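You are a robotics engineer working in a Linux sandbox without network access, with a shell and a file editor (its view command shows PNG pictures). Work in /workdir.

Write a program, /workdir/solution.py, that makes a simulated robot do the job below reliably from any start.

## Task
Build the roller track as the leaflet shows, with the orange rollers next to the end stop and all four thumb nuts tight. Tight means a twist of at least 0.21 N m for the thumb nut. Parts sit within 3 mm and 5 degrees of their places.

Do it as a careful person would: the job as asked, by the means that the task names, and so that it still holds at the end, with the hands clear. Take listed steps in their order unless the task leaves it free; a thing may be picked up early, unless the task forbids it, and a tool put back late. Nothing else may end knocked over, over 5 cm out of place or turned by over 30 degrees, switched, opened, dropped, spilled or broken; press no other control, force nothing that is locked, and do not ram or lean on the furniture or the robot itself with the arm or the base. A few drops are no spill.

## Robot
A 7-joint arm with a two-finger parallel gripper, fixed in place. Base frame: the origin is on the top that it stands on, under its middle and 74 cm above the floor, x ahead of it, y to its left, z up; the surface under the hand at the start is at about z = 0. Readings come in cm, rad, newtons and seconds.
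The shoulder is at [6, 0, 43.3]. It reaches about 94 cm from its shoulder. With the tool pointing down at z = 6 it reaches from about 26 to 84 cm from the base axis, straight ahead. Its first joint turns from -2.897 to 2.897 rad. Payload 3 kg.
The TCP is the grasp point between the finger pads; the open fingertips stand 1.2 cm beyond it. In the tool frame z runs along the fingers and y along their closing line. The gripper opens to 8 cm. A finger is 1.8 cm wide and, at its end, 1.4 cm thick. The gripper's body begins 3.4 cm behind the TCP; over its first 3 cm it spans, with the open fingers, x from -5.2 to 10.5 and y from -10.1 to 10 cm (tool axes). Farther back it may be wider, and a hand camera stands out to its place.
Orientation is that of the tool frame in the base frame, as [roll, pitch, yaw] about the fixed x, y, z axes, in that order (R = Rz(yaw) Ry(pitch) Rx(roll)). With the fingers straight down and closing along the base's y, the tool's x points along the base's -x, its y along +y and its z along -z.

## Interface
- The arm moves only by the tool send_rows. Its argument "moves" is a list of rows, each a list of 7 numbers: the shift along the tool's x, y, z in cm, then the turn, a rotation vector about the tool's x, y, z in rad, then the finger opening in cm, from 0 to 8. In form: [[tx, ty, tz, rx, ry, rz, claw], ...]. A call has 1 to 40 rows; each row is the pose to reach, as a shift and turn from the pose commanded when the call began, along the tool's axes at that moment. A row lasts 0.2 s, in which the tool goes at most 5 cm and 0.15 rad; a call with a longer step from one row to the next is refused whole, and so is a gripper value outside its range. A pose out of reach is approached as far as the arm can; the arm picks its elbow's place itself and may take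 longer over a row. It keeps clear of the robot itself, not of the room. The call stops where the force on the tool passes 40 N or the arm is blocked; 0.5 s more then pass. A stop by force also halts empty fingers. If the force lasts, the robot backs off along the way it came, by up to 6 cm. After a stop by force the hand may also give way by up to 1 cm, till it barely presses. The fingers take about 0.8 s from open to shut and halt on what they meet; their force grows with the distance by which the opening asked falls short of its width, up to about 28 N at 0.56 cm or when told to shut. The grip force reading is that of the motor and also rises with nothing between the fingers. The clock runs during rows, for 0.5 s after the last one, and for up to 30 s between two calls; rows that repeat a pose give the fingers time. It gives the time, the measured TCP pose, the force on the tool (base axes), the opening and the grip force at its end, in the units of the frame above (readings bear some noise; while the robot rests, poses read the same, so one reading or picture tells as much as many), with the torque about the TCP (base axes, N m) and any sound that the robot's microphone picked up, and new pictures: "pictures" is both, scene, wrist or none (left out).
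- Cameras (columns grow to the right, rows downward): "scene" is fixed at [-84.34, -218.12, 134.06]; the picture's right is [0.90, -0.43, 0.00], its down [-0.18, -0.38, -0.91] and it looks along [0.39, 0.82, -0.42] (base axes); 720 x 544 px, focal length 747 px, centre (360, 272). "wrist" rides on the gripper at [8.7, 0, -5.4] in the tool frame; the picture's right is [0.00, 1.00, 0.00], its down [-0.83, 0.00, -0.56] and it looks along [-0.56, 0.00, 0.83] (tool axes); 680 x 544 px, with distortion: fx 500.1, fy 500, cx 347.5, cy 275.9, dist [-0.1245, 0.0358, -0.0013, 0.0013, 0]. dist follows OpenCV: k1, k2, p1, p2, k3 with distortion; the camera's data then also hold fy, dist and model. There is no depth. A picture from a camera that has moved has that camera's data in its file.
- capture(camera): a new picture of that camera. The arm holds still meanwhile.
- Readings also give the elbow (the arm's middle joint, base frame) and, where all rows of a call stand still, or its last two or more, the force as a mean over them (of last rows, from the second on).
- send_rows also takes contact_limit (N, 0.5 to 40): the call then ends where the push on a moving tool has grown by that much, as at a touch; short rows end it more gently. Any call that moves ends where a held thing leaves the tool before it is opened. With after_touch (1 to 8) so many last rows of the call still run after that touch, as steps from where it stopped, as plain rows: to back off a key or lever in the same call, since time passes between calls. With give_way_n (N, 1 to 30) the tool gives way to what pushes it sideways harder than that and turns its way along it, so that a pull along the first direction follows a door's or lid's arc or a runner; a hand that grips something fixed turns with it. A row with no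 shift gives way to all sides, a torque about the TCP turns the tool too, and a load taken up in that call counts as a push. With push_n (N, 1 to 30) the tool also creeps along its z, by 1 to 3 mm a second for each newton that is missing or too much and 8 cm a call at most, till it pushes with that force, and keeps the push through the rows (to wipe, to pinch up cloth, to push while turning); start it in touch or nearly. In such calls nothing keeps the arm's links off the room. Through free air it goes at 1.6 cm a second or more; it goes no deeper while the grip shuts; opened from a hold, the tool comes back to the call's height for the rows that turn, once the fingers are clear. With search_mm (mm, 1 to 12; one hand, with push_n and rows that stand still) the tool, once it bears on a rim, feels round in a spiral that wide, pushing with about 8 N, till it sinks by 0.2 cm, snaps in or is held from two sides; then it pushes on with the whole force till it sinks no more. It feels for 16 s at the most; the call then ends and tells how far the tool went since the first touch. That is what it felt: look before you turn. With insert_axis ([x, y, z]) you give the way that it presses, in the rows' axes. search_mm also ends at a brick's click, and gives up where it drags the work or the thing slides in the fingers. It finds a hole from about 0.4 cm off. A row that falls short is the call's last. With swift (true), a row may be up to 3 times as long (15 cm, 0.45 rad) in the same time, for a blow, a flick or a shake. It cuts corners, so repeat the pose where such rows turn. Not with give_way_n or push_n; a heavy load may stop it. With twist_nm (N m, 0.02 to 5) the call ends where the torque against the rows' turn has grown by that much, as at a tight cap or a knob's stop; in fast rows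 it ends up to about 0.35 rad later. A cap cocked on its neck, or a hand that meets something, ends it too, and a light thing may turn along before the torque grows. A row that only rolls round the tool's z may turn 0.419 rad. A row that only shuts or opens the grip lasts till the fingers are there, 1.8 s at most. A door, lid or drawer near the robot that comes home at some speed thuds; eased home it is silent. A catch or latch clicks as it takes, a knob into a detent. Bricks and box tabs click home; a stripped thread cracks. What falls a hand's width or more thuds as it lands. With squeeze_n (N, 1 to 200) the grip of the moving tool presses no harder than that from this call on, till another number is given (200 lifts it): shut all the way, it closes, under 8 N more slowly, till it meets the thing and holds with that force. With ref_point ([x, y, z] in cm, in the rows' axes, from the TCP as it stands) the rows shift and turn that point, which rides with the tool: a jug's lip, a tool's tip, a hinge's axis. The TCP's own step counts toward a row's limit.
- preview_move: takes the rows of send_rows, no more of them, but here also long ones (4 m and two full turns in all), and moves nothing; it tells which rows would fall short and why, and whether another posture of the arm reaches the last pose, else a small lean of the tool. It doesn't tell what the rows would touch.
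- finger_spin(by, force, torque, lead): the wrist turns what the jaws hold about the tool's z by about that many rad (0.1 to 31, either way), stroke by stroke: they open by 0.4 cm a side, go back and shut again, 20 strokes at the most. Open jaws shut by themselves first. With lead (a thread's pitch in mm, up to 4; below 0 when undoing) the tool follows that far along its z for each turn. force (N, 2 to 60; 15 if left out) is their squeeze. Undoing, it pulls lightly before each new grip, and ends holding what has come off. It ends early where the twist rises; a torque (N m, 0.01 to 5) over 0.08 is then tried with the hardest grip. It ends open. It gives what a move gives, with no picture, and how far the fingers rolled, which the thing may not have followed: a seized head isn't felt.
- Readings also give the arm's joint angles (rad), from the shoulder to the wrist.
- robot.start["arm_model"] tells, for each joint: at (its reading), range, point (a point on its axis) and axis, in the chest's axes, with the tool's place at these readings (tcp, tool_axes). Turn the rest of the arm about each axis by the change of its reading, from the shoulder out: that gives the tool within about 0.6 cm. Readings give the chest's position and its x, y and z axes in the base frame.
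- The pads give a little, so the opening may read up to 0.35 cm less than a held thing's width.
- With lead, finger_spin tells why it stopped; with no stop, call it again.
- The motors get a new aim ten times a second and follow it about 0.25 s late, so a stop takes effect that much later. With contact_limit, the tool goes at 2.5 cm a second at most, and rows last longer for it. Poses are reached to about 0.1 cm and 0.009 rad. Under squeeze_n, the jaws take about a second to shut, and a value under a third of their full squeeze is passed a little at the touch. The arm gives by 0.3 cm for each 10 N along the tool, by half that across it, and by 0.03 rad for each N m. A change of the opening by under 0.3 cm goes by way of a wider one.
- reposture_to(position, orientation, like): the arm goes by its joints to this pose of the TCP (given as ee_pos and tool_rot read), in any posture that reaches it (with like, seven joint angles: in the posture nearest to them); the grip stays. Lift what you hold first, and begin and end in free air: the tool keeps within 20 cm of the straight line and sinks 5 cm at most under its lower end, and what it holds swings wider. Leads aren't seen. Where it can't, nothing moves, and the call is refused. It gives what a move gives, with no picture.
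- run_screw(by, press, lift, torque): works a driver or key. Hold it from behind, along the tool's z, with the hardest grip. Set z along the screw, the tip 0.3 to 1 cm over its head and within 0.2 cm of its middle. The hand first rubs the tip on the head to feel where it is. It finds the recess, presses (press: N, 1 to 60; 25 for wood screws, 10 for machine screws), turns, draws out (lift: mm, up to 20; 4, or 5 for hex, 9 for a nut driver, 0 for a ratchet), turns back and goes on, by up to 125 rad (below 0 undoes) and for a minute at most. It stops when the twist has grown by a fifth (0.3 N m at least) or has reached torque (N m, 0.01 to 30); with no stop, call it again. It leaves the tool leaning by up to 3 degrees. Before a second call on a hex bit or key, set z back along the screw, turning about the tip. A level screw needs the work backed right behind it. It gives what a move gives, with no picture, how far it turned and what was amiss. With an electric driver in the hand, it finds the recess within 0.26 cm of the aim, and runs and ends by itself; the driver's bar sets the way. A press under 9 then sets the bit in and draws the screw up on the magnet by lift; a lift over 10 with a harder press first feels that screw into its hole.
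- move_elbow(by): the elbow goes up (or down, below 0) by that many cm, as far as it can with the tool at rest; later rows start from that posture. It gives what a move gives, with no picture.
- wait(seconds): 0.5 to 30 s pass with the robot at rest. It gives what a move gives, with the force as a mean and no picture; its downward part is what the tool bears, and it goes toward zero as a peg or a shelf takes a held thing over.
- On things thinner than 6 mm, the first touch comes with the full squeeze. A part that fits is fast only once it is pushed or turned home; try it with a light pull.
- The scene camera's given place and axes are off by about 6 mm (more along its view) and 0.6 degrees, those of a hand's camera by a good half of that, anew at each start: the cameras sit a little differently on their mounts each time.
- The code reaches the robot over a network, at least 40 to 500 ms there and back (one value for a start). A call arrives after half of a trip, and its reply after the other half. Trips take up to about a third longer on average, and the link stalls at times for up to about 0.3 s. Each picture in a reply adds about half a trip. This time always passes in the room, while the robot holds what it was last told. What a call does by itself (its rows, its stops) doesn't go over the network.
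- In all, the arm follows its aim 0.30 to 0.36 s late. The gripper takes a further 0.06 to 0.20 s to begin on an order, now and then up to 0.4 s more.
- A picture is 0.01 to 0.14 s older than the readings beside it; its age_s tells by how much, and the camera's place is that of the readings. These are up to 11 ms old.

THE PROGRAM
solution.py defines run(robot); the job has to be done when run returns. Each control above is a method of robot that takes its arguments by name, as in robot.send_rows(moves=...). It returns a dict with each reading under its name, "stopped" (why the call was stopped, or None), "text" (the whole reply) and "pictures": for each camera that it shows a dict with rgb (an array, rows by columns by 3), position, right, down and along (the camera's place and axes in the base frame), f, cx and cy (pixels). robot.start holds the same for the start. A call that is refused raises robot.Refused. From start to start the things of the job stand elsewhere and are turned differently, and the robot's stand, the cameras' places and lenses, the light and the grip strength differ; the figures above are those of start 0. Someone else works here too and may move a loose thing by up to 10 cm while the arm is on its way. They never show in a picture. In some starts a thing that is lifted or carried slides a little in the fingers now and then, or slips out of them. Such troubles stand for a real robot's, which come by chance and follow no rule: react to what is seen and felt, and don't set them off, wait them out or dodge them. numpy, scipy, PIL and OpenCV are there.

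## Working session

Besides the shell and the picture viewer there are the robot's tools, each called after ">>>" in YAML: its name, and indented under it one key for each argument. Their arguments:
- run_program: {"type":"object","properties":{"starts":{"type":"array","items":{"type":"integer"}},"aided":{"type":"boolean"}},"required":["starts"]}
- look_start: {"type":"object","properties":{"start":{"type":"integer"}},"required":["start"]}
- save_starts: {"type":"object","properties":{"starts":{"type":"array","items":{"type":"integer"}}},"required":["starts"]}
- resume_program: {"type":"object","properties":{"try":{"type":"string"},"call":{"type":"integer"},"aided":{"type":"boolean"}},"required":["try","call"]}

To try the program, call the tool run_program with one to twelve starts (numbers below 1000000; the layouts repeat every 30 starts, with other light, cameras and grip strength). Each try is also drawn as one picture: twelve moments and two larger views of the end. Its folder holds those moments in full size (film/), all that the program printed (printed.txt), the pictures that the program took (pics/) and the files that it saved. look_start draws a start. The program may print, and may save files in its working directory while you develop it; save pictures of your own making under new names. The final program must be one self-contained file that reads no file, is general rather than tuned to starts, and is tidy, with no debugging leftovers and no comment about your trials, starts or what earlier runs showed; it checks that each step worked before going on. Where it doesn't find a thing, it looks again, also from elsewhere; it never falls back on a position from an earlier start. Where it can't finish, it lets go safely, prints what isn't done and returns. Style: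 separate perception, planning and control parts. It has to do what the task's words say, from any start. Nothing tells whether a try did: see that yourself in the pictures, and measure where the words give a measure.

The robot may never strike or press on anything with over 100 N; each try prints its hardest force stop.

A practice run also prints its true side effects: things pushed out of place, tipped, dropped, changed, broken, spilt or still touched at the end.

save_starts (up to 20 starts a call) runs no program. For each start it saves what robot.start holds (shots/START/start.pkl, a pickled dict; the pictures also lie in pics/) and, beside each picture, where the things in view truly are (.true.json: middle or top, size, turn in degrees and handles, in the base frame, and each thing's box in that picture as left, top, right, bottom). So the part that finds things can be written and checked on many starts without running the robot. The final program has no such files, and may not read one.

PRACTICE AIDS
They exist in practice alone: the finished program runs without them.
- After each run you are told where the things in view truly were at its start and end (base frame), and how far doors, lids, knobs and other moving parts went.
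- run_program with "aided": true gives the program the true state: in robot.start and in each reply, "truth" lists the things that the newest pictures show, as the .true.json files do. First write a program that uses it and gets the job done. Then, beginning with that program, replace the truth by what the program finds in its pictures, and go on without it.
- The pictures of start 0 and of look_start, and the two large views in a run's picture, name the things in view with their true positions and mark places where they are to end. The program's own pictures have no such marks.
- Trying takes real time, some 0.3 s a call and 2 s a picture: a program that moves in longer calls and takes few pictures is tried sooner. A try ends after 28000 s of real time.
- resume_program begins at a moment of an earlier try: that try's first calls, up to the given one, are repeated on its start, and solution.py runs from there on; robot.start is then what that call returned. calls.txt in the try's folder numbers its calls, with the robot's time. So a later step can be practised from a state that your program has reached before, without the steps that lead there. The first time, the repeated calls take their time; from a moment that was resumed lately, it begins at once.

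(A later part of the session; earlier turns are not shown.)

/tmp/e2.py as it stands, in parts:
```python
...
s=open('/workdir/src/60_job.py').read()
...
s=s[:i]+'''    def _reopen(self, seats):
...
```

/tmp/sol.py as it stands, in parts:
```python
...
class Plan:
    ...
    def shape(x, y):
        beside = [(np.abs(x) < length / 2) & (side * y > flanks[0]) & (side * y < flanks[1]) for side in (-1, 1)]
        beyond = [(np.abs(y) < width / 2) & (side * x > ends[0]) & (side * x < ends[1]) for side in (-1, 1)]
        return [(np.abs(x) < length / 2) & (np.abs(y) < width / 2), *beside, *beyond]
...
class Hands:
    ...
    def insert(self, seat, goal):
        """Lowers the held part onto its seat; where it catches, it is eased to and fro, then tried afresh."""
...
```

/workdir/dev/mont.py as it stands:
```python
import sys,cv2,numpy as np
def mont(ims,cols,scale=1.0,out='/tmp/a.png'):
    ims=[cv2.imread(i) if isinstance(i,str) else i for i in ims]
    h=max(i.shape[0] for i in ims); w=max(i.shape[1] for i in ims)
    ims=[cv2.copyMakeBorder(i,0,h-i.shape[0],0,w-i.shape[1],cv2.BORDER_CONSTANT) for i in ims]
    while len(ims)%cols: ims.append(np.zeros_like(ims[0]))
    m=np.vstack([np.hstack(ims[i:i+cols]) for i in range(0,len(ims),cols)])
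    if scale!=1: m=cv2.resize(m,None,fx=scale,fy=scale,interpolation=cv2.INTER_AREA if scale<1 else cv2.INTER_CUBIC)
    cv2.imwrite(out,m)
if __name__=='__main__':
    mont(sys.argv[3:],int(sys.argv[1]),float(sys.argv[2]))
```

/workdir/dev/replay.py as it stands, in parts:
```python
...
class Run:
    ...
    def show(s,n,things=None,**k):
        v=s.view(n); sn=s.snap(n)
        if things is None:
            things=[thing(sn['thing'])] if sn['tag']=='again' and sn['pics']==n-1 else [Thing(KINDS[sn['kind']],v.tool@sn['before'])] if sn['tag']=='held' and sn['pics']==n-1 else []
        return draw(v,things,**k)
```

```bash
cd /workdir; cat src/20_view.py src/25_find.py
```

```text
# =============================================================================
# Perception: pictures and the fitting of outlines to them
# =============================================================================

FINEST_GRAIN = 26  # pixels to the cm


def camera_pose(picture):
    pose = shift(*picture["position"])
    axes = np.array([picture["right"], picture["down"], picture["along"]]).T
    pose[:3, :3] = Rotation.from_matrix(axes).as_matrix()
    return pose


def sample(image, pixels):
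    pixels = np.clip(pixels, -1e4, 1e4).astype(np.float32)
    return cv2.remap(image, pixels[..., 0], pixels[..., 1], cv2.INTER_LINEAR, borderMode=cv2.BORDER_REPLICATE)


def hidden(eye, points, solids, margin=0.0):
    """Which points lie behind one of the boxes, as seen from the eye."""
    result = np.zeros(points.shape[:-1], bool)
    for pose, half, rounding in solids:
        size = half + 0.7 * rounding + margin
        start = (eye - pose[:3, 3]) @ pose[:3, :3]
        rays = (points - eye) @ pose[:3, :3] + 1e-9
        first, second = (-size - start) / rays, (size - start) / rays
        enter, leave = np.minimum(first, second).max(-1), np.maximum(first, second).min(-1)
        result |= (enter < leave) & (enter < 1) & (leave > 0)
    return result


@dataclass
class Calibration:
    """Where the robot stands, and how its hand camera is off in place and colour."""
    base: np.ndarray = field(default_factory=lambda: np.eye(4))
    camera: np.ndarray = field(default_factory=lambda: np.eye(4))
    tool_offset: np.ndarray = field(default_factory=lambda: np.zeros(3))
    cast: np.ndarray = field(default_factory=lambda: np.zeros(2))


class View:
    """A picture of the hand camera, with the reading of the tool that goes with it."""

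    def __init__(self, picture, reading, opening, calibration):
        self.rgb = cv2.GaussianBlur(picture["rgb"].astype(np.float32), (0, 0), 0.7)
        self.told, self.reading, self.opening = camera_pose(picture), reading, opening
        self.calibration = calibration
        self.focal = np.array([picture["f"], picture.get("fy", picture["f"])])
        self.centre = np.array([picture["cx"], picture["cy"]])
        self.distortion = np.array(picture.get("dist", np.zeros(5)))
        self._cues = {}

    @property
    def pose(self):
        return self.calibration.base @ self.told @ self.calibration.camera

    @property
    def tool(self):
        return self.calibration.base @ shift(*self.calibration.tool_offset) @ self.reading

    @property
    def eye(self):
        return self.pose[:3, 3]

    def suited_to(self, place, grain=FINEST_GRAIN):
        """This view, made coarser if the place is so near that edges would look blunt."""
        factor = np.linalg.norm(place - self.eye) * grain / self.focal[0]
        if factor > 0.8:
            return self
        view = copy.copy(self)
        view.rgb = cv2.resize(self.rgb, None, fx=factor, fy=factor, interpolation=cv2.INTER_AREA)
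        view.focal, view.centre, view._cues = self.focal * factor, (self.centre + 0.5) * factor - 0.5, {}
        return view

    def project(self, points, pose=None):
        """Pixels of points; those far out of sight land far outside the picture."""
        local = apply(inverse(self.pose if pose is None else pose), points)
        x, y = np.moveaxis(local[..., :2] / np.maximum(local[..., 2:], 1e-3), -1, 0)
        k1, k2, p1, p2, k3 = self.distortion
        square = np.minimum(x * x + y * y, 1.5)
        gain = 1 + square * (k1 + square * (k2 + square * k3))
        x, y = (x * gain + 2 * p1 * x * y + p2 * (square + 2 * x * x),
                y * gain + 2 * p2 * x * y + p1 * (square + 2 * y * y))
        return np.stack([x, y], -1) * self.focal + self.centre

    def shows(self, points, blockers=(), border=4):
        pixels = self.project(points)
        inside = ((pixels > border) & (pixels < np.array(self.rgb.shape[1::-1]) - 1 - border)).all(-1)
        inside[inside] = ~hidden(self.eye, points[inside], [*placed(self.tool, fingers(self.opening)), *blockers], 0.12)
        return inside

    def chroma(self):
        """The logarithms of red over green and of green over blue."""
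        logs = np.log(cv2.GaussianBlur(self.rgb, (0, 0), 0.8) + 2)
        return logs[..., :2] - logs[..., 1:]

    def cue(self, name):
        """A picture that is high where things have this colour; 0.3 is a clear contrast."""
        key = (name, *self.calibration.cast)
        if key not in self._cues:
            rg, gb = np.moveaxis(self.chroma() - self.calibration.cast.astype(np.float32), -1, 0)
            light = np.log(self.rgb.max(-1) + 2)
            tint = np.minimum(np.abs(rg + gb + 0.2), 0.8)
            self._cues[key] = {
                "blue": lambda: np.clip(-rg - gb, 0.0, 0.7),
                "yellow": lambda: np.clip(gb - np.abs(rg), 0.0, 0.9),
                "red": lambda: np.clip(rg - np.abs(gb), 0.1, 1.0),
                "orange": lambda: np.clip(np.minimum(rg, gb), 0.2, 0.7) * 2,
                "steel": lambda: light - 0.6 * tint,
                "black": lambda: -light - 0.8 * tint,
                "seam": lambda: -light,
                "light": lambda: light,
                "grey": lambda: -tint,
                "warm": lambda: rg + gb,
                "any": lambda: 0.7 * np.log(self.rgb + 6),
            }[name]()
        return self._cues[key]

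    def edges(self, outline, pose, reach, blockers):
        """Looks across a part's outline for the edges that belong to it.

        Returns the samples that are in sight, their normals in the picture,
        the pixels found, and whether there was an edge.
        """
        rows = moved_outline(pose, outline)
        sight = self.eye - rows[:, :3]
        sight /= np.linalg.norm(sight, axis=1, keepdims=True)
        facing = [np.sum(rows[:, k:k + 3] * sight, 1) for k in (9, 12)]
        keep = np.where(rows[:, 12:15].any(1), (facing[0] > 0) != (facing[1] > 0), facing[0] > 0.2)
        bulges = np.cross(rows[:, 3:6], sight)
        bulges *= np.sign(np.sum(bulges * rows[:, 6:9], 1, keepdims=True)) / (np.linalg.norm(bulges, axis=1, keepdims=True) + 1e-9)
        rows[:, :3] += rows[:, 16:] * bulges
        keep[keep] = self.shows(rows[keep, :3] + 0.4 * sight[keep], blockers)
        rows = rows[keep]
        if not len(rows):
            return rows, np.zeros((0, 2)), np.zeros((0, 2)), np.zeros(0, bool)
        pixels = self.project(rows[:, :3])
        normals = (self.project(rows[:, :3] + 0.01 * rows[:, 3:6]) - pixels)[:, ::-1] * [1, -1]
        normals *= np.sign(np.sum(normals * (self.project(rows[:, :3] + 0.01 * rows[:, 6:9]) - pixels), 1))[:, None]
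        normals /= np.linalg.norm(normals, axis=1, keepdims=True) + 1e-12
        lines = pixels[:, None] + np.arange(-reach - 3, reach + 4)[:, None] * normals[:, None]
        offsets = np.arange(-reach, reach + 1)
        drops = np.zeros((len(rows), len(offsets)))
        for index in np.unique(rows[:, 15]):
            chosen = rows[:, 15] == index
            profiles = sample(self.cue(CUES[int(index)]), lines[chosen])
            drop = ndimage.correlate1d(profiles, np.array([1, 1, 1, 0, -1, -1, -1]) / 3, axis=1)[:, 3:-3]
            drops[chosen] = drop if drop.ndim == 2 else np.linalg.norm(drop, axis=2)
        best = np.argmax(drops * (1 - 0.4 * np.abs(offsets) / reach), 1)
        found = drops[np.arange(len(best)), best] > 0.13
        pixels = pixels + offsets[best, None] * normals
        return moved_outline(inverse(pose), rows), normals, pixels + self._half_way(pixels, normals)[:, None] * normals, found

    def _half_way(self, pixels, normals):
        """How far along the normals the colour is half way between inside and outside."""
        colours = sample(self.rgb, pixels[:, None] + np.arange(-3, 4)[:, None] * normals[:, None])
        contrast = colours[:, :1] - colours[:, -1:]
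        shares = np.sum((colours - colours[:, -1:]) * contrast, 2) / (np.sum(contrast ** 2, 2) + 1e-6)
        return np.clip(shares, 0, 1).sum(1) - 3.5


def fit(kind, pose, views, leeway, reach=12, blockers=(), camera_leeway=None):
    """Fits a part's outline to the views, starting from a rough pose.

    leeway tells how far the pose may be off along and about the part's own axes;
    with camera_leeway the camera's place on its mount is corrected as well.
    The result's support is the share of the outline that lies on an edge; holes count half.
    """
    scales = np.r_[leeway, np.zeros(6) if camera_leeway is None else camera_leeway]
    free = np.flatnonzero(scales)
    calibration, values = views[0].calibration, np.zeros(12)
    mount = calibration.camera

    def misses(trial):
        part, camera = pose @ nudge(trial[:6]), mount @ nudge(trial[6:])
        return np.concatenate([
            np.sum((view.project(apply(part, rows[:, :3]), calibration.base @ view.told @ camera) - pixels) * normals, 1)
            for view, (rows, normals, pixels, _) in zip(views, matches)])

    for window in (reach, reach, (reach + 3) // 2, (reach + 8) // 4, 3, 3):
        matches = [view.edges(kind.outline, pose @ nudge(values[:6]), window, blockers) for view in views]
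        found = np.concatenate([match[3] for match in matches])
        if found.sum() < 8:
            return Thing(kind, pose, 0.0)
        errors = misses(values)
        slopes = np.array([(misses(values + 1e-4 * np.eye(12)[k]) - errors) / 1e-4 for k in free]).T * scales[free]
        step = np.zeros(len(free))
        for tolerance in np.geomspace(window, max(0.6, window / 6), 5):
            weights = found / (1 + ((errors + slopes @ step) / tolerance) ** 2) ** 2 / 2
            step = -np.linalg.solve(slopes.T @ (slopes * weights[:, None]) + np.eye(len(free)),
                                    slopes.T @ (weights * errors) + values[free] / scales[free])
        values[free] += step * scales[free]
        calibration.camera = mount @ nudge(values[6:])
    hits = found & (np.abs(misses(values)) < 1.8)
    cues = np.concatenate([match[0][:, 15] for match in matches])
    return Thing(kind, pose @ nudge(values[:6]), float(np.mean([hits[cues == cue].mean() for cue in np.unique(cues)])))


def best_fit(kind, pose, steps, views, leeway, reach, blockers):
    """The best of the fits that start from a rough pose, and from a few steps away from it."""
    probes = apply(pose, kind.outline[::7, :3])
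    views = [view for view in views if view.shows(probes, blockers).mean() > 0.08]
    best = Thing(kind, pose, 0.0)
    for step in [np.zeros(6), *steps] if views else []:
        best = max(best, fit(kind, pose @ nudge(step), views, leeway, reach, blockers), key=lambda thing: thing.support)
        if best.support > 0.83:
            break
    return best


def either_way(axis, amount):
    return [side * amount * np.eye(6)[axis] for side in (-1, 1)]


class Plan:
    """The views of a level surface, merged into a map."""

    def __init__(self, views, xs, ys, height, cell=0.3, blockers=()):
        self.origin, self.cell, self.height = np.array([xs[0], ys[0]]), cell, height
        x, y = np.meshgrid(np.arange(*xs, cell), np.arange(*ys, cell))
        points = np.dstack([x, y, np.full_like(x, height)])
        self.layers = []
        for view in views:
            steepness = (view.eye[2] - height) / np.linalg.norm(view.eye - points, axis=2)
            self.layers.append((view, view.project(points), view.shows(points, blockers) * steepness ** 10))
        self.seen = sum(weight for _, _, weight in self.layers) > 0

    def image(self, cue):
        total = sum(sample(view.cue(cue), pixels) * weight for view, pixels, weight in self.layers)
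        return (total / (sum(weight for _, _, weight in self.layers) + 1e-12)).astype(np.float32)

    def search(self, cue, shape, radius, yaws, contrast, count):
        """Level poses where a shape stands out from what lies round it, the clearest first.

        shape(x, y) gives a mask of the part and masks of its surroundings.
        """
        image, seen = self.image(cue), self.seen.astype(np.float32)
        steps = np.arange(-int(radius / self.cell), int(radius / self.cell) + 1) * self.cell
        x, y = np.meshgrid(steps, steps)
        best, best_yaw = np.full(image.shape, -1.0), np.zeros(image.shape)
        for yaw in yaws:
            means, shares = [], []
            for mask in shape(x * np.cos(yaw) + y * np.sin(yaw), y * np.cos(yaw) - x * np.sin(yaw)):
                kernel = (mask / mask.sum()).astype(np.float32)
                shares.append(cv2.filter2D(seen, -1, kernel, borderType=cv2.BORDER_CONSTANT))
                means.append(cv2.filter2D(image, -1, kernel, borderType=cv2.BORDER_CONSTANT) / (shares[-1] + 1e-4))
            around = np.where(np.array(shares[1:]) > 0.2, means[1:], means[0])
            score = (means[0] - (around.max(0) + around.mean(0)) / 2) * np.clip(shares[0] * 2 - 0.6, 0, 1)
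            best_yaw[score > best] = yaw
            best = np.maximum(best, score)
        peaks = np.argwhere((best == ndimage.maximum_filter(best, int(2.0 / self.cell) | 1)) & (best > contrast))
        peaks = sorted(peaks, key=lambda peak: -best[tuple(peak)])[:count]
        return [level(*(self.origin + peak[::-1] * self.cell), self.height, best_yaw[tuple(peak)]) for peak in peaks]


# =============================================================================
# Perception: finding the frame and the parts
# =============================================================================

FRAME_CHROMA = np.array([-0.36, -0.34])
CAMERA_LEEWAY = (0.4, 0.4, 0.4, 0.008, 0.008, 0.008)
TABLE_X, TABLE_Y = (-46.0, 22.0), (-58.0, 64.0)


def frame_shape(x, y):
    x, y = np.abs(x), np.abs(y)
    rails = (x > RAIL_INNER) & (x < RAIL_OUTER) & (y < RAIL_LENGTH / 2)
    return [rails | ((x < 7) & (y > 16) & (y < 19)), ((x < 5.5) & (y < 14)) | ((x > 11.5) & (x < 13) & (y < 24)),
            (x > 6) & (x < 11) & (y > 24.5) & (y < 27)]


def strip_shape(length, width, flanks, ends):
    """A strip, the two bands beside it and the two patches past its ends."""
    def shape(x, y):
        beside = [(np.abs(x) < length / 2) & (side * y > flanks[0]) & (side * y < flanks[1]) for side in (-1, 1)]
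        beyond = [(np.abs(y) < width / 2) & (side * x > ends[0]) & (side * x < ends[1]) for side in (-1, 1)]
        return [(np.abs(x) < length / 2) & (np.abs(y) < width / 2), *beside, *beyond]
    return shape


def nut_shape(x, y):
    radius = np.hypot(x, y)
    ring = (radius > 1.9) & (radius < 2.5)
    return [radius < 1.1, *[ring & (way > 1.3) for way in (x, -x, y, -y)]]


def half_turn(step):
    return np.radians(np.arange(-90, 90, step))


def spot_frame(views):
    """The rough pose of the frame in the views' coordinates, or None."""
    plan = Plan(views, (-10, 85), (-75, 75), 3.0, cell=0.5)
    for pose in plan.search("blue", frame_shape, 29, half_turn(3), 0.15, 3):
        yaw = heading(pose) + (np.pi if pose[:2, 0] @ pose[:2, 3] < 0 else 0.0)
        frame = fit(FRAME, level(*pose[:2, 3], 0.0, yaw), views, (1, 1, 0, 0, 0, 0.05), 16)
        if frame.support > 0.25:
            return frame.pose
    return None


def calibrate(views):
    """Moves the origin onto the frame, and corrects the camera's mount and colours by it."""
    calibration = views[0].calibration
    tops = np.array([[side * 9.2, y, RAIL_TOP] for side in (-1, 1) for y in np.linspace(-14, 14, 15)])
    chromas = [sample(view.chroma(), view.project(tops)[None])[0, view.shows(tops)] for view in views]
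    calibration.cast = np.median(np.vstack(chromas), 0) - FRAME_CHROMA
    frame = Thing(FRAME, np.eye(4))
    for reach in (24, 5):
        frame = fit(FRAME, frame.pose, views, (1, 1, 0.1, 0, 0, 0.02), reach, camera_leeway=CAMERA_LEEWAY)
    calibration.base = inverse(frame.pose) @ calibration.base

    # The camera's reported place is the tool's reading plus the mount plus a small fixed offset.
    slopes = np.vstack([np.hstack([view.reading[:3, :3], np.eye(3)]) for view in views] + [0.3 * np.eye(6)[3:]])
    gaps = np.concatenate([view.told[:3, 3] - view.reading[:3, 3] for view in views] + [NOTHING])
    calibration.tool_offset = np.linalg.lstsq(slopes, gaps, rcond=None)[0][3:]
    return frame.support


def slot_end(views):
    """The end of the frame (-1 or 1 along y) that has the deep slot for the stop."""
    def darkness(end):
        across = [[side * 7.8, end * (SLOT + step), RAIL_TOP] for side in (-1, 1) for step in (-1.0, 0.0, 1.0)]
        points = np.array(across).reshape(2, 3, 3)
        lights = np.vstack([sample(view.cue("light"), view.project(points))[view.shows(points).all(1)] for view in views])
        return np.mean(lights @ [0.5, -1.0, 0.5]) if len(lights) else 0.0
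    return max((-1, 1), key=darkness)


def distinct(things, apart):
    """The best supported things, without those found twice."""
    result = []
    for thing in sorted(things, key=lambda thing: -thing.support):
        if all(np.linalg.norm(thing.place - other.place) > apart for other in result):
            result.append(thing)
    return result


@dataclass(frozen=True)
class Looks:
    """How a kind of part is searched for, and what support a fit needs: of a new part, and of a known one."""
    cues: tuple
    shape: callable
    radius: float
    yaws: np.ndarray
    usual_height: float
    leeway: tuple
    steps: list
    reach: int
    support: tuple


def roller_looks(cue):
    return Looks((cue,), strip_shape(12, 1.4, (1.7, 2.4), (7.3, 8)), 8.2, half_turn(3), 2.35,
                 (0.5, 0.5, 0.08, 0, 0, 0.05), either_way(0, 0.4) + either_way(5, 0.06), 8, (0.52, 0.5))


LOOKS = {
    STEEL_ROLLER: roller_looks("steel"),
    ORANGE_ROLLER: roller_looks("orange"),
    STOP: Looks(("red",), strip_shape(15, 1.0, (4.5, 5.5), (10, 12)), 13, half_turn(4), 4.33,
                (1, 1, 0.04, 0.03, 0.004, 0.1), either_way(1, 1.0), 20, (0.65, 0.55)),
    BAR: Looks(("yellow",), strip_shape(39, 1.6, (1.9, 2.8), (20.7, 22.5)), 23, half_turn(2), 0.85,
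               (1, 1, 0.05, 0, 0, 0.1), either_way(0, 1.2), 14, (0.68, 0.6)),
    # A nut is darker than the table or, where it lies in deep shadow, at least greyer.
    NUT: Looks(("black", "grey"), nut_shape, 2.6, np.zeros(1), 0.75, (0.5, 0.5, 0.05, 0, 0, 0), [], 8, (0.7, 0.55)),
}
ASKEW = np.array([0, 0, 1.0, 0, 0.1, 0])


def is_orange(thing, views):
    points = apply(thing.pose, [[x, 0, 0] for x in np.linspace(-5, 5, 11)])
    shades = np.concatenate([sample(view.cue("orange"), view.project(points)[None])[0, view.shows(points)]
                             for view in views])
    return len(shades) > 0 and np.median(shades) > 0.9


def refit(thing, views, blockers, known=True, extra_leeway=0.0):
    """The thing as the views show it near its known pose, or None if it is not there."""
    kind, looks = thing.kind, LOOKS[thing.kind]
    views = [view.suited_to(thing.place) for view in views]
    found = best_fit(kind.from_close_by() if known else kind, thing.pose, looks.steps, views,
                     np.add(looks.leeway, extra_leeway), looks.reach, blockers)
    found.kind = kind
    if found.support < looks.support[known] or (kind in ROLLERS and is_orange(found, views) != (kind is ORANGE_ROLLER)):
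        return None
    return found


def find(kind, views, blockers, askew=False):
    """The parts of a kind that lie as they usually do or, if askew, at any height."""
    looks, found = LOOKS[kind], []
    for height in np.arange(kind.height / 2, 8.0, 1.6) if askew else [looks.usual_height]:
        plan = Plan(views, TABLE_X, TABLE_Y, height + 0.3 * kind.height / 2, 0.4 if looks.radius > 10 else 0.25, blockers)
        for cue in looks.cues:
            for spot in plan.search(cue, looks.shape, looks.radius, looks.yaws, 0.15, int(6 + 50 / looks.radius)):
                rough = Thing(kind, level(*spot[:2, 3], height, heading(spot)))
                found.append(refit(rough, views, blockers, False, ASKEW * askew))
    return distinct([thing for thing in found if thing], 0.8 * max(kind.width, 2.2))


def find_held(kind, held, view):
    """A part's pose in the tool's axes, where it may have slid or tipped between the pads; or None."""
    shape, focus = kind.from_close_by(held), apply(view.tool, [4, 0, 0])
    coarse, fine = view.suited_to(focus), view.suited_to(focus, 55)
    leeway = (0.08, 0.05, 0.3, 0, 0, 0) if kind is NUT else (0.3, 0.03, 0.3, 0, 0.05, 0.003)
    slides = itertools.product((0, -0.6, 0.6), np.arange(-0.5, kind.height / 2 + 0.6, 0.5), (0, -0.08, 0.08, -0.18, 0.18))
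    best = Thing(shape, view.tool, 0.0)
    for x, z, pitch in sorted(slides, key=lambda slide: np.abs(slide) @ (2, 1, 8)):
        if kind is NUT and (x or pitch):
            continue
        rough = fit(shape, view.tool @ shift(x, 0, z) @ turn(y=pitch), [coarse], leeway, 10)
        if rough.support > 0.6:
            best = max(best, fit(shape, rough.pose, [fine], leeway, 5), key=lambda thing: thing.support)
        if best.support > 0.8:
            break
    return inverse(view.tool) @ best.pose @ held if best.support > 0.68 else None


def find_leaflet(views, blockers):
    """Tries places behind the frame for one where the white sheet ends at both of its sides."""
    probes = np.array([[share * LEAFLET_RUN, side * (LEAFLET_WIDTH / 2 + step), share * LEAFLET_HEIGHT]
                       for step in (-1.0, 1.0) for side in (-1, 1) for share in np.linspace(0.1, 0.9, 7)])
    poses = np.array([level(x, y, 0.0, yaw) for x in np.arange(RAIL_OUTER - 0.5, 26, 1.2)
                      for y in np.arange(-25, 25, 0.7) for yaw in np.radians(np.arange(-12, 13, 4))])
    points = np.einsum("nab,kb->nka", poses[:, :3, :3], probes) + poses[:, None, :3, 3]
    scores = np.zeros(len(poses))
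    for view in views:
        inner, outer = np.split(sample(view.cue("steel"), view.project(points)), 2, axis=1)
        scores += np.sum(np.clip(inner - outer, -0.3, 0.4) * np.logical_and(*np.split(view.shows(points), 2, axis=1)), 1)
    leaflet = best_fit(LEAFLET, poses[scores.argmax()], either_way(5, 0.05), views, (1.5, 1.0, 0.0, 0.0, 0.0, 0.08), 16, blockers)
    return leaflet if leaflet.support > 0.6 else None


def table_ends(views):
    """How far the table's colour is seen to go on at both ends of the track."""
    plan = Plan(views, (-22, 6), (-80, 80), 0.0, cell=0.5)
    warmth = plan.image("warm")
    along = plan.origin[1] + plan.cell * np.arange(len(warmth))
    usual = np.median(warmth[plan.seen & (np.abs(along) < 45)[:, None]])
    table = np.mean(plan.seen & (np.abs(warmth - usual) < 0.35), 1) > 0.2
    return [side * np.min(side * along[~table & (side * along > 48)], initial=80) for side in (-1, 1)]
```

```bash
cd /workdir; cat dev/tr.sh; cat dev/replay.py; ls runs | tail -8; grep -n "thumb" runs/021_start9/trace.txt | head -5; sed -n 1,60p runs/021_start9/trace.txt | cut -c1-260
```

```text
#!/bin/sh
# tr.sh RUN FROM_PATTERN [N]
f=$(ls -d /workdir/runs/*$1 | tail -1)/trace.txt
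sed -n "/$2/,\$p" $f | sed 's/-0\.0\b/0/g; s/\b0\.0\b/0/g; s/, /,/g; s/  */ /g' | cut -c1-${4:-170} | head -${3:-60}
import sys; sys.path.insert(0,'/workdir/dev')
from data import *
KINDS={k.name:k for k in (STEEL_ROLLER,ORANGE_ROLLER,STOP,BAR,NUT,LEAFLET)}
def thing(s): return None if s is None else Thing(KINDS[s[0]],s[1],s[2])
class Run:
    def __init__(s,name):
        s.dir=glob.glob('/workdir/runs/*'+name)[-1] if not name.startswith('/') else name
        s.dir=sorted(glob.glob('/workdir/runs/*'+name))[-1] if not name.startswith('/') else name
        D=pickle.load(open(s.dir+'/log.pkl','rb')); s.log=D['log']; s.start=D['start']
        s.pics={l['n']:l for l in s.log if l['tag']=='pic'}; s.snaps=[l for l in s.log if 'cal' in l]
        s.files=sorted(f for f in glob.glob(s.dir+'/pics/*wrist.png') if not os.path.basename(f).startswith('000'))
        s.cal=Calibration(*s.snaps[-1]['cal']); s.base=s.cal.base@shift(*s.cal.tool_offset)
    def view(s,n):
        l=s.pics[n]; pic=dict(l['meta']); pic['rgb']=cv2.imread(s.files[n-1])[:,:,::-1]
        return View(pic,l['reading'],l['gap'],s.cal)
    def snap(s,n): return [x for x in s.snaps if x['pics']<n][-1]
    def bench(s,sn):
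        b=Bench(s.cal,True,sn['ends'],thing(sn['leaflet']),fixtures=list(sn['fixtures']),loose=[thing(t) for t in sn['loose']]); b.seats=seats_in_order(-1)
        b.built={x:thing(sn['built'][x.name]) for x in b.seats if x.name in sn['built']}; return b
    def planner(s,sn):
        K=Kinematics(s.start); K.base=s.base; return Planner(K,s.bench(sn),sn['joints'],sn['aim'])
    def truth(s,n,key=''):
        return [(t['name'],apply(s.base,t['centre']).round(2),t['yaw']) for t in s.pics[n]['truth'] or [] if key in t['name']]
    def calls(s,a,b):
        for l in s.log:
            if l['tag']=='call' and a<=l['call']<=b:
                o=l['o']; print(l['call'],l['name'],{k:(np.round(v[0],2).tolist(),v[1]) if k=='moves' else v for k,v in l['kw'].items() if k not in('like','position','orientation')},apply(s.base,o['ee_pos']).round(2),'F',o['force'],'T',o['torque'],'gap',o['finger_gap'],o['stopped'])
    def show(s,n,things=None,**k):
        v=s.view(n); sn=s.snap(n)
        if things is None:
            things=[thing(sn['thing'])] if sn['tag']=='again' and sn['pics']==n-1 else [Thing(KINDS[sn['kind']],v.tool@sn['before'])] if sn['tag']=='held' and sn['pics']==n-1 else []
        return draw(v,things,**k)
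019_start20
020_start20
021_start1
021_start12
021_start13
021_start20
021_start4
021_start9
15:[  74 c37]   add thumb n [-25.94, 36.19, 0.75] y0.00 s0.97
16:[  74 c37]   add thumb n [-12.19, 26.01, 0.76] y0.00 s0.97
17:[  74 c37]   add thumb n [-23.25, 43.0, 0.76] y0.00 s0.96
18:[  74 c37]   add thumb n [5.75, 11.26, 0.78] y0.00 s0.93
19:[  74 c37] survey ['steel r [0.52, 27.67, 2.35] y-0.00 s0.84', 'steel r [0.52, 31.94, 2.35] y0.00 s0.83', 'steel r [0.5, -28.75, 2.34] y0.00 s0.83', 'steel r [0.5, 45.24, 2.39] y0.00 s0.81', 'steel r [0.52, 36.47, 2.37] y0.00 s0.78', 'steel r [0.5, -41.89, 2.35] y0.00 s0.74', 'steel r [0.5, -37.53, 2.33] y-0.00 s0.73', 'orange  [0.52, 40.74, 2.32] y0.00 s0.82', 'orange  [0.5, -33.29, 2.36] y-0.00 s0.82', 'end sto [-14.51, -34.03, 4.33] y-1.57 s0.92', 'guide b [-13.88, -3.77, 0.83] y-1.58 s1.00', 'guide b [-21.37, 2.63, 0.82] y1.42 s0.98', 'thumb n [-25.94, 36.19, 0.75] y0.00 s0.97', 'thumb n [-12.19, 26.01, 0.76] y0.00 s0.97', 'thumb n [-23.25, 43.0, 0.76] y0.00 s0.96', 'thumb n [5.75, 11.26, 0.78] y0.00 s0.93'] ends [-60.5, 60.0] cam [0.603, 0.222, -0.115, -0.001, 0.0, 0.005]
[  27 c17] leaflet leaflet [10.29, 1.46, 0.0] y0.02 s1.00
[  74 c37] leaflet leaflet [10.13, 1.59, 0.0] y0.02 s1.00
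[  74 c37]   add steel r [0.52, 27.67, 2.35] y-0.00 s0.84
[  74 c37]   add steel r [0.52, 31.94, 2.35] y0.00 s0.83
[  74 c37]   add steel r [0.5, -28.75, 2.34] y0.00 s0.83
[  74 c37]   add steel r [0.5, 45.24, 2.39] y0.00 s0.81
[  74 c37]   add steel r [0.52, 36.47, 2.37] y0.00 s0.78
[  74 c37]   add steel r [0.5, -41.89, 2.35] y0.00 s0.74
[  74 c37]   add steel r [0.5, -37.53, 2.33] y-0.00 s0.73
[  74 c37]   add orange  [0.52, 40.74, 2.32] y0.00 s0.82
[  74 c37]   add orange  [0.5, -33.29, 2.36] y-0.00 s0.82
[  74 c37]   add end sto [-14.51, -34.03, 4.33] y-1.57 s0.92
[  74 c37]   add guide b [-13.88, -3.77, 0.83] y-1.58 s1.00
[  74 c37]   add guide b [-21.37, 2.63, 0.82] y1.42 s0.98
[  74 c37]   add thumb n [-25.94, 36.19, 0.75] y0.00 s0.97
[  74 c37]   add thumb n [-12.19, 26.01, 0.76] y0.00 s0.97
[  74 c37]   add thumb n [-23.25, 43.0, 0.76] y0.00 s0.96
[  74 c37]   add thumb n [5.75, 11.26, 0.78] y0.00 s0.93
[  74 c37] survey ['steel r [0.52, 27.67, 2.35] y-0.00 s0.84', 'steel r [0.52, 31.94, 2.35] y0.00 s0.83', 'steel r [0.5, -28.75, 2.34] y0.00 s0.83', 'steel r [0.5, 45.24, 2.39] y0.00 s0.81', 'steel r [0.52, 36.47, 2.37] y0.00 s0.78', 'steel r [0.5, -41.89, 2.3
[  74 c37] ADVANCE steel roller in notch 1
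[  74 c37]  take thumb n [5.75, 11.26, 0.78] y0.00 s0.93 grip [-0.17, 0.0, -0.89, -0.39, 0.0, -3.12] 5.0 -> parking place
[ 103 c40]   again True p18 d [-0.0, 0.0, 0.01, 0.0, 0.0] s0.96  err [-0.05, 0.0, 0.09]
[ 108 c43]   creep False left [0.02, 0.11, -0.0] F [-0.2, 1.0, -0.4] T [0.01, 0.0, 0.03]
[ 110 c44]   grip True 2.64 29.4 [5.55, 11.14, 1.67]
[ 114 c48]   held p19 d [0.004, 0.026, -0.007, 0.0]  err [-0.0, 0.01, 0.1]
[ 114 c49]   STOP send_rows stopped in row 13: the held thing left the tool; the commanded pose is now the measured one
[ 118 c49]   !! move Slipped the thumb nut slipped out of the fingers
[ 118 c49]   let go at [-12.04, 29.72, 7.96]
[ 121 c51] search ['thumb nut'] [-13.57, 29.65, 13.85]
[ 130 c58]   add thumb n [-5.12, 22.32, 0.75] y0.00 s0.91
[ 130 c58] INSPECT []
[ 130 c58] ADVANCE steel roller in notch 1
[ 130 c58]  take thumb n [-5.12, 22.32, 0.75] y0.00 s0.91 grip [0.0, 0.0, -1.1, -0.0, 0.0, -3.14] 3.5 -> parking place
[ 136 c61]   again True p23 d [0.01, -0.01, 0.0, 0.0, 0.0] s1.00  err [0.09, 0.05, 0.05]
[ 140 c63]   creep False left [-0.14, -0.03, -0.01] F [-0.1, -0.2, -0.6] T [0.01, -0.02, 0.01]
[ 141 c64]   grip True 2.52 28.7 [-4.97, 22.34, 1.86]
[ 148 c71]   !! take Trouble the thumb nut has slid too far in the fingers
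[ 148 c71]  PUT BACK
[ 158 c78]   creep True left [-0.01, 0.18, -0.3] F [-0.3, 1.1, 0.3] T [0.03, 0.0, -0.01]
[ 158 c78]   let go at [-5.1, 22.16, 0.75]
[ 161 c80] search ['thumb nut'] [-5.16, 22.2, 6.74]
[ 170 c87]   add thumb n [-5.12, 22.21, 0.76] y0.00 s0.91
[ 170 c87] ADVANCE steel roller in notch 1
[ 170 c87]  take thumb n [-5.12, 22.21, 0.76] y0.00 s0.91 grip [0.0, 0.0, -1.1, -0.0, 0.0, -3.14] 3.5 -> parking place
[ 175 c90]   again True p31 d [0.02, -0.03, 0.0, 0.0, 0.0] s1.00  err [-0.0, 0.02, 0.06]
[ 181 c94]   creep False left [0.03, 0.02, -0.04] F [0.2, 0.7, -0.6] T [-0.03, -0.01, 0.02]
[ 183 c95]   grip True 2.53 29.0 [-5.13, 22.16, 1.9]
[ 190 c102]   !! take Trouble the thumb nut has slid too far in the fingers
[ 190 c102]  PUT BACK
[ 193 c106]   held p35 d [0.012, 0.033, -0.014, 0.0]  err [0.0, 0.03, 0.07]
[ 200 c110]   creep True left [0.04, 0.02, -0.28] F [0.3, -0.3, 0.4] T [0.02, 0.0, -0.01]
[ 200 c110]   let go at [-5.14, 22.14, 0.73]
[ 204 c112] search ['thumb nut'] [-5.21, 22.14, 6.72]
[ 213 c119]   add thumb n [-5.12, 22.12, 0.76] y0.00 s0.86
[ 213 c119] ADVANCE steel roller in notch 1
[ 213 c119]  take thumb n [-5.12, 22.12, 0.76] y0.00 s0.86 grip [0.0, 0.0, -1.1, -0.0, 0.0, -3.14] 3.5 -> parking place
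[ 219 c122]   again True p39 d [-0.02, 0.02, 0.0, 0.0, 0.0] s1.00  err [0.05, 0.08, 0.06]
[ 225 c126]   creep False left [-0.01, 0.01, 0.08] F [0.3, 0.3, 0.1] T [0.01, -0.01, -0.02]
[ 227 c127]   grip True 2.54 28.6 [-5.11, 22.1, 1.79]
[ 234 c134]   !! take Trouble the thumb nut has slid too far in the fingers
```

```bash
cd /workdir; cat dev/data.py | head -60; cat > /tmp/a1.py <<'E'
import sys; sys.path.insert(0,'/workdir/dev')
from replay import *
R=Run('021_start9')
ims=[R.show(n) for n in (24,35)]
R2=Run('021_start13')
ns=[s['pics'] for s in R2.snaps if s['tag']=='trouble' and 'slid' in s['what']]
print(ns)
ims+= [R2.show(ns[0]-1), R.show(19)]
im=np.vstack([np.hstack(ims[:2]),np.hstack(ims[2:])])
print(im.shape)
cv2.imwrite('/tmp/o.png',cv2.resize(im,None,fx=1200/im.shape[1],fy=1200/im.shape[1]))
E
python /tmp/a1.py
```

```text
import sys,pickle,glob,os,time
import numpy as np
np.set_printoptions(precision=2,suppress=True,linewidth=170)
src=''.join(open(f).read() for f in sorted(glob.glob('/workdir/src/*.py')))
open('/tmp/sol.py','w').write(src); sys.path.insert(0,'/tmp'); sys.path.insert(0,'/workdir/dev')
from sol import *
from mont import mont
RUNS=sorted(glob.glob('/workdir/runs/01[45]_start*'),key=lambda r:int(r.split('start')[1]))
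def pose_of(o):
    P=shift(*o['ee_pos']); P[:3,:3]=Rotation.from_euler('xyz',o['tool_rot']).as_matrix(); return P
def load(run):
    D=pickle.load(open(run+'/log.pkl','rb')); cal=Calibration()
    V={l['name']:View(l['pic'],pose_of(l['o']),8.0,cal) for l in D['log']}
    T={}
    for l in D['log']:
        for t in l['truth']: T[(t['name'],tuple(np.round(np.array(t['centre'])/2)))]=t
    U=[]
    for t in T.values():
        if not any(u['name']==t['name'] and np.linalg.norm(np.array(u['centre'])-t['centre'])<0.5 for u in U): U.append(t)
    return V,cal,D['F'],U,D['start']
def draw(view,things,reach=3,blockers=(),crop=None,scale=1,gain=1.4):
    im=np.clip(view.rgb[:,:,::-1]*gain,0,255).astype(np.uint8); im=cv2.resize(im,None,fx=scale,fy=scale,interpolation=cv2.INTER_CUBIC)
    for t in things:
        P,n,px,f=view.edges(t.kind.outline,t.pose,reach,blockers)
        if not len(P): continue
        P=P[:,:3]
        uv=view.project(apply(t.pose,P)); e=np.abs(((px-uv)*n).sum(1))
        for u,ok,ee in zip(uv,f,e): cv2.circle(im,tuple(np.round((u+.5)*scale-.5).astype(int)),1,(0,255,0) if ok and ee<1.8 else (0,0,255),-1)
    if crop: x,y,w,h=[int(c*scale) for c in crop]; im=im[y:y+h,x:x+w]
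    return im
def setup(run):
    V,cal,F,U,st=load(run)
    cal.base=inverse(spot_frame([V['first']]))
    hi=[V[k] for k in('mid','right','left','leaf')]
    cal.base=inverse(fit(FRAME,np.eye(4),hi,(1,1,0,0,0,.03),14).pose)@cal.base
    allv=hi+[v for k,v in V.items() if k.startswith('cal')]
    sup=calibrate(allv)
    B=cal.base@shift(*cal.tool_offset)
    for t in U: t['p']=apply(B,t['centre']); t['a']=np.radians(t['yaw'])+heading(B)
    return V,cal,U,st,allv
def compare(things,U,name):
    out=[]
    for t in things:
        c=[u for u in U if name in u['name']]; u=min(c,key=lambda u:np.linalg.norm(u['p']-t.place)); d=t.place-u['p']
        out.append('%.2f:'%t.support+('(%.2f %.2f %.2f)'%tuple(d) if np.linalg.norm(d)<1.2 else 'X(%.0f %.0f %.0f)'%tuple(t.place)))
    return '%s[%d] '%(name,len([u for u in U if name in u['name']]))+' '.join(out)

def wire(view,im,solids,col=(255,0,255)):
    for sd in solids:
        c=corners(sd)
        for i in range(8):
            for k in (1,2,4):
                if not i&k:
                    p=view.project(np.linspace(c[i],c[i|k],20)); p=p[(np.abs(p)<1500).all(1)]
                    if len(p)>1: cv2.polylines(im,[np.round(p).astype(np.int32)],False,col,1)
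    return im
[20, 83]
(1088, 1360, 3)
```

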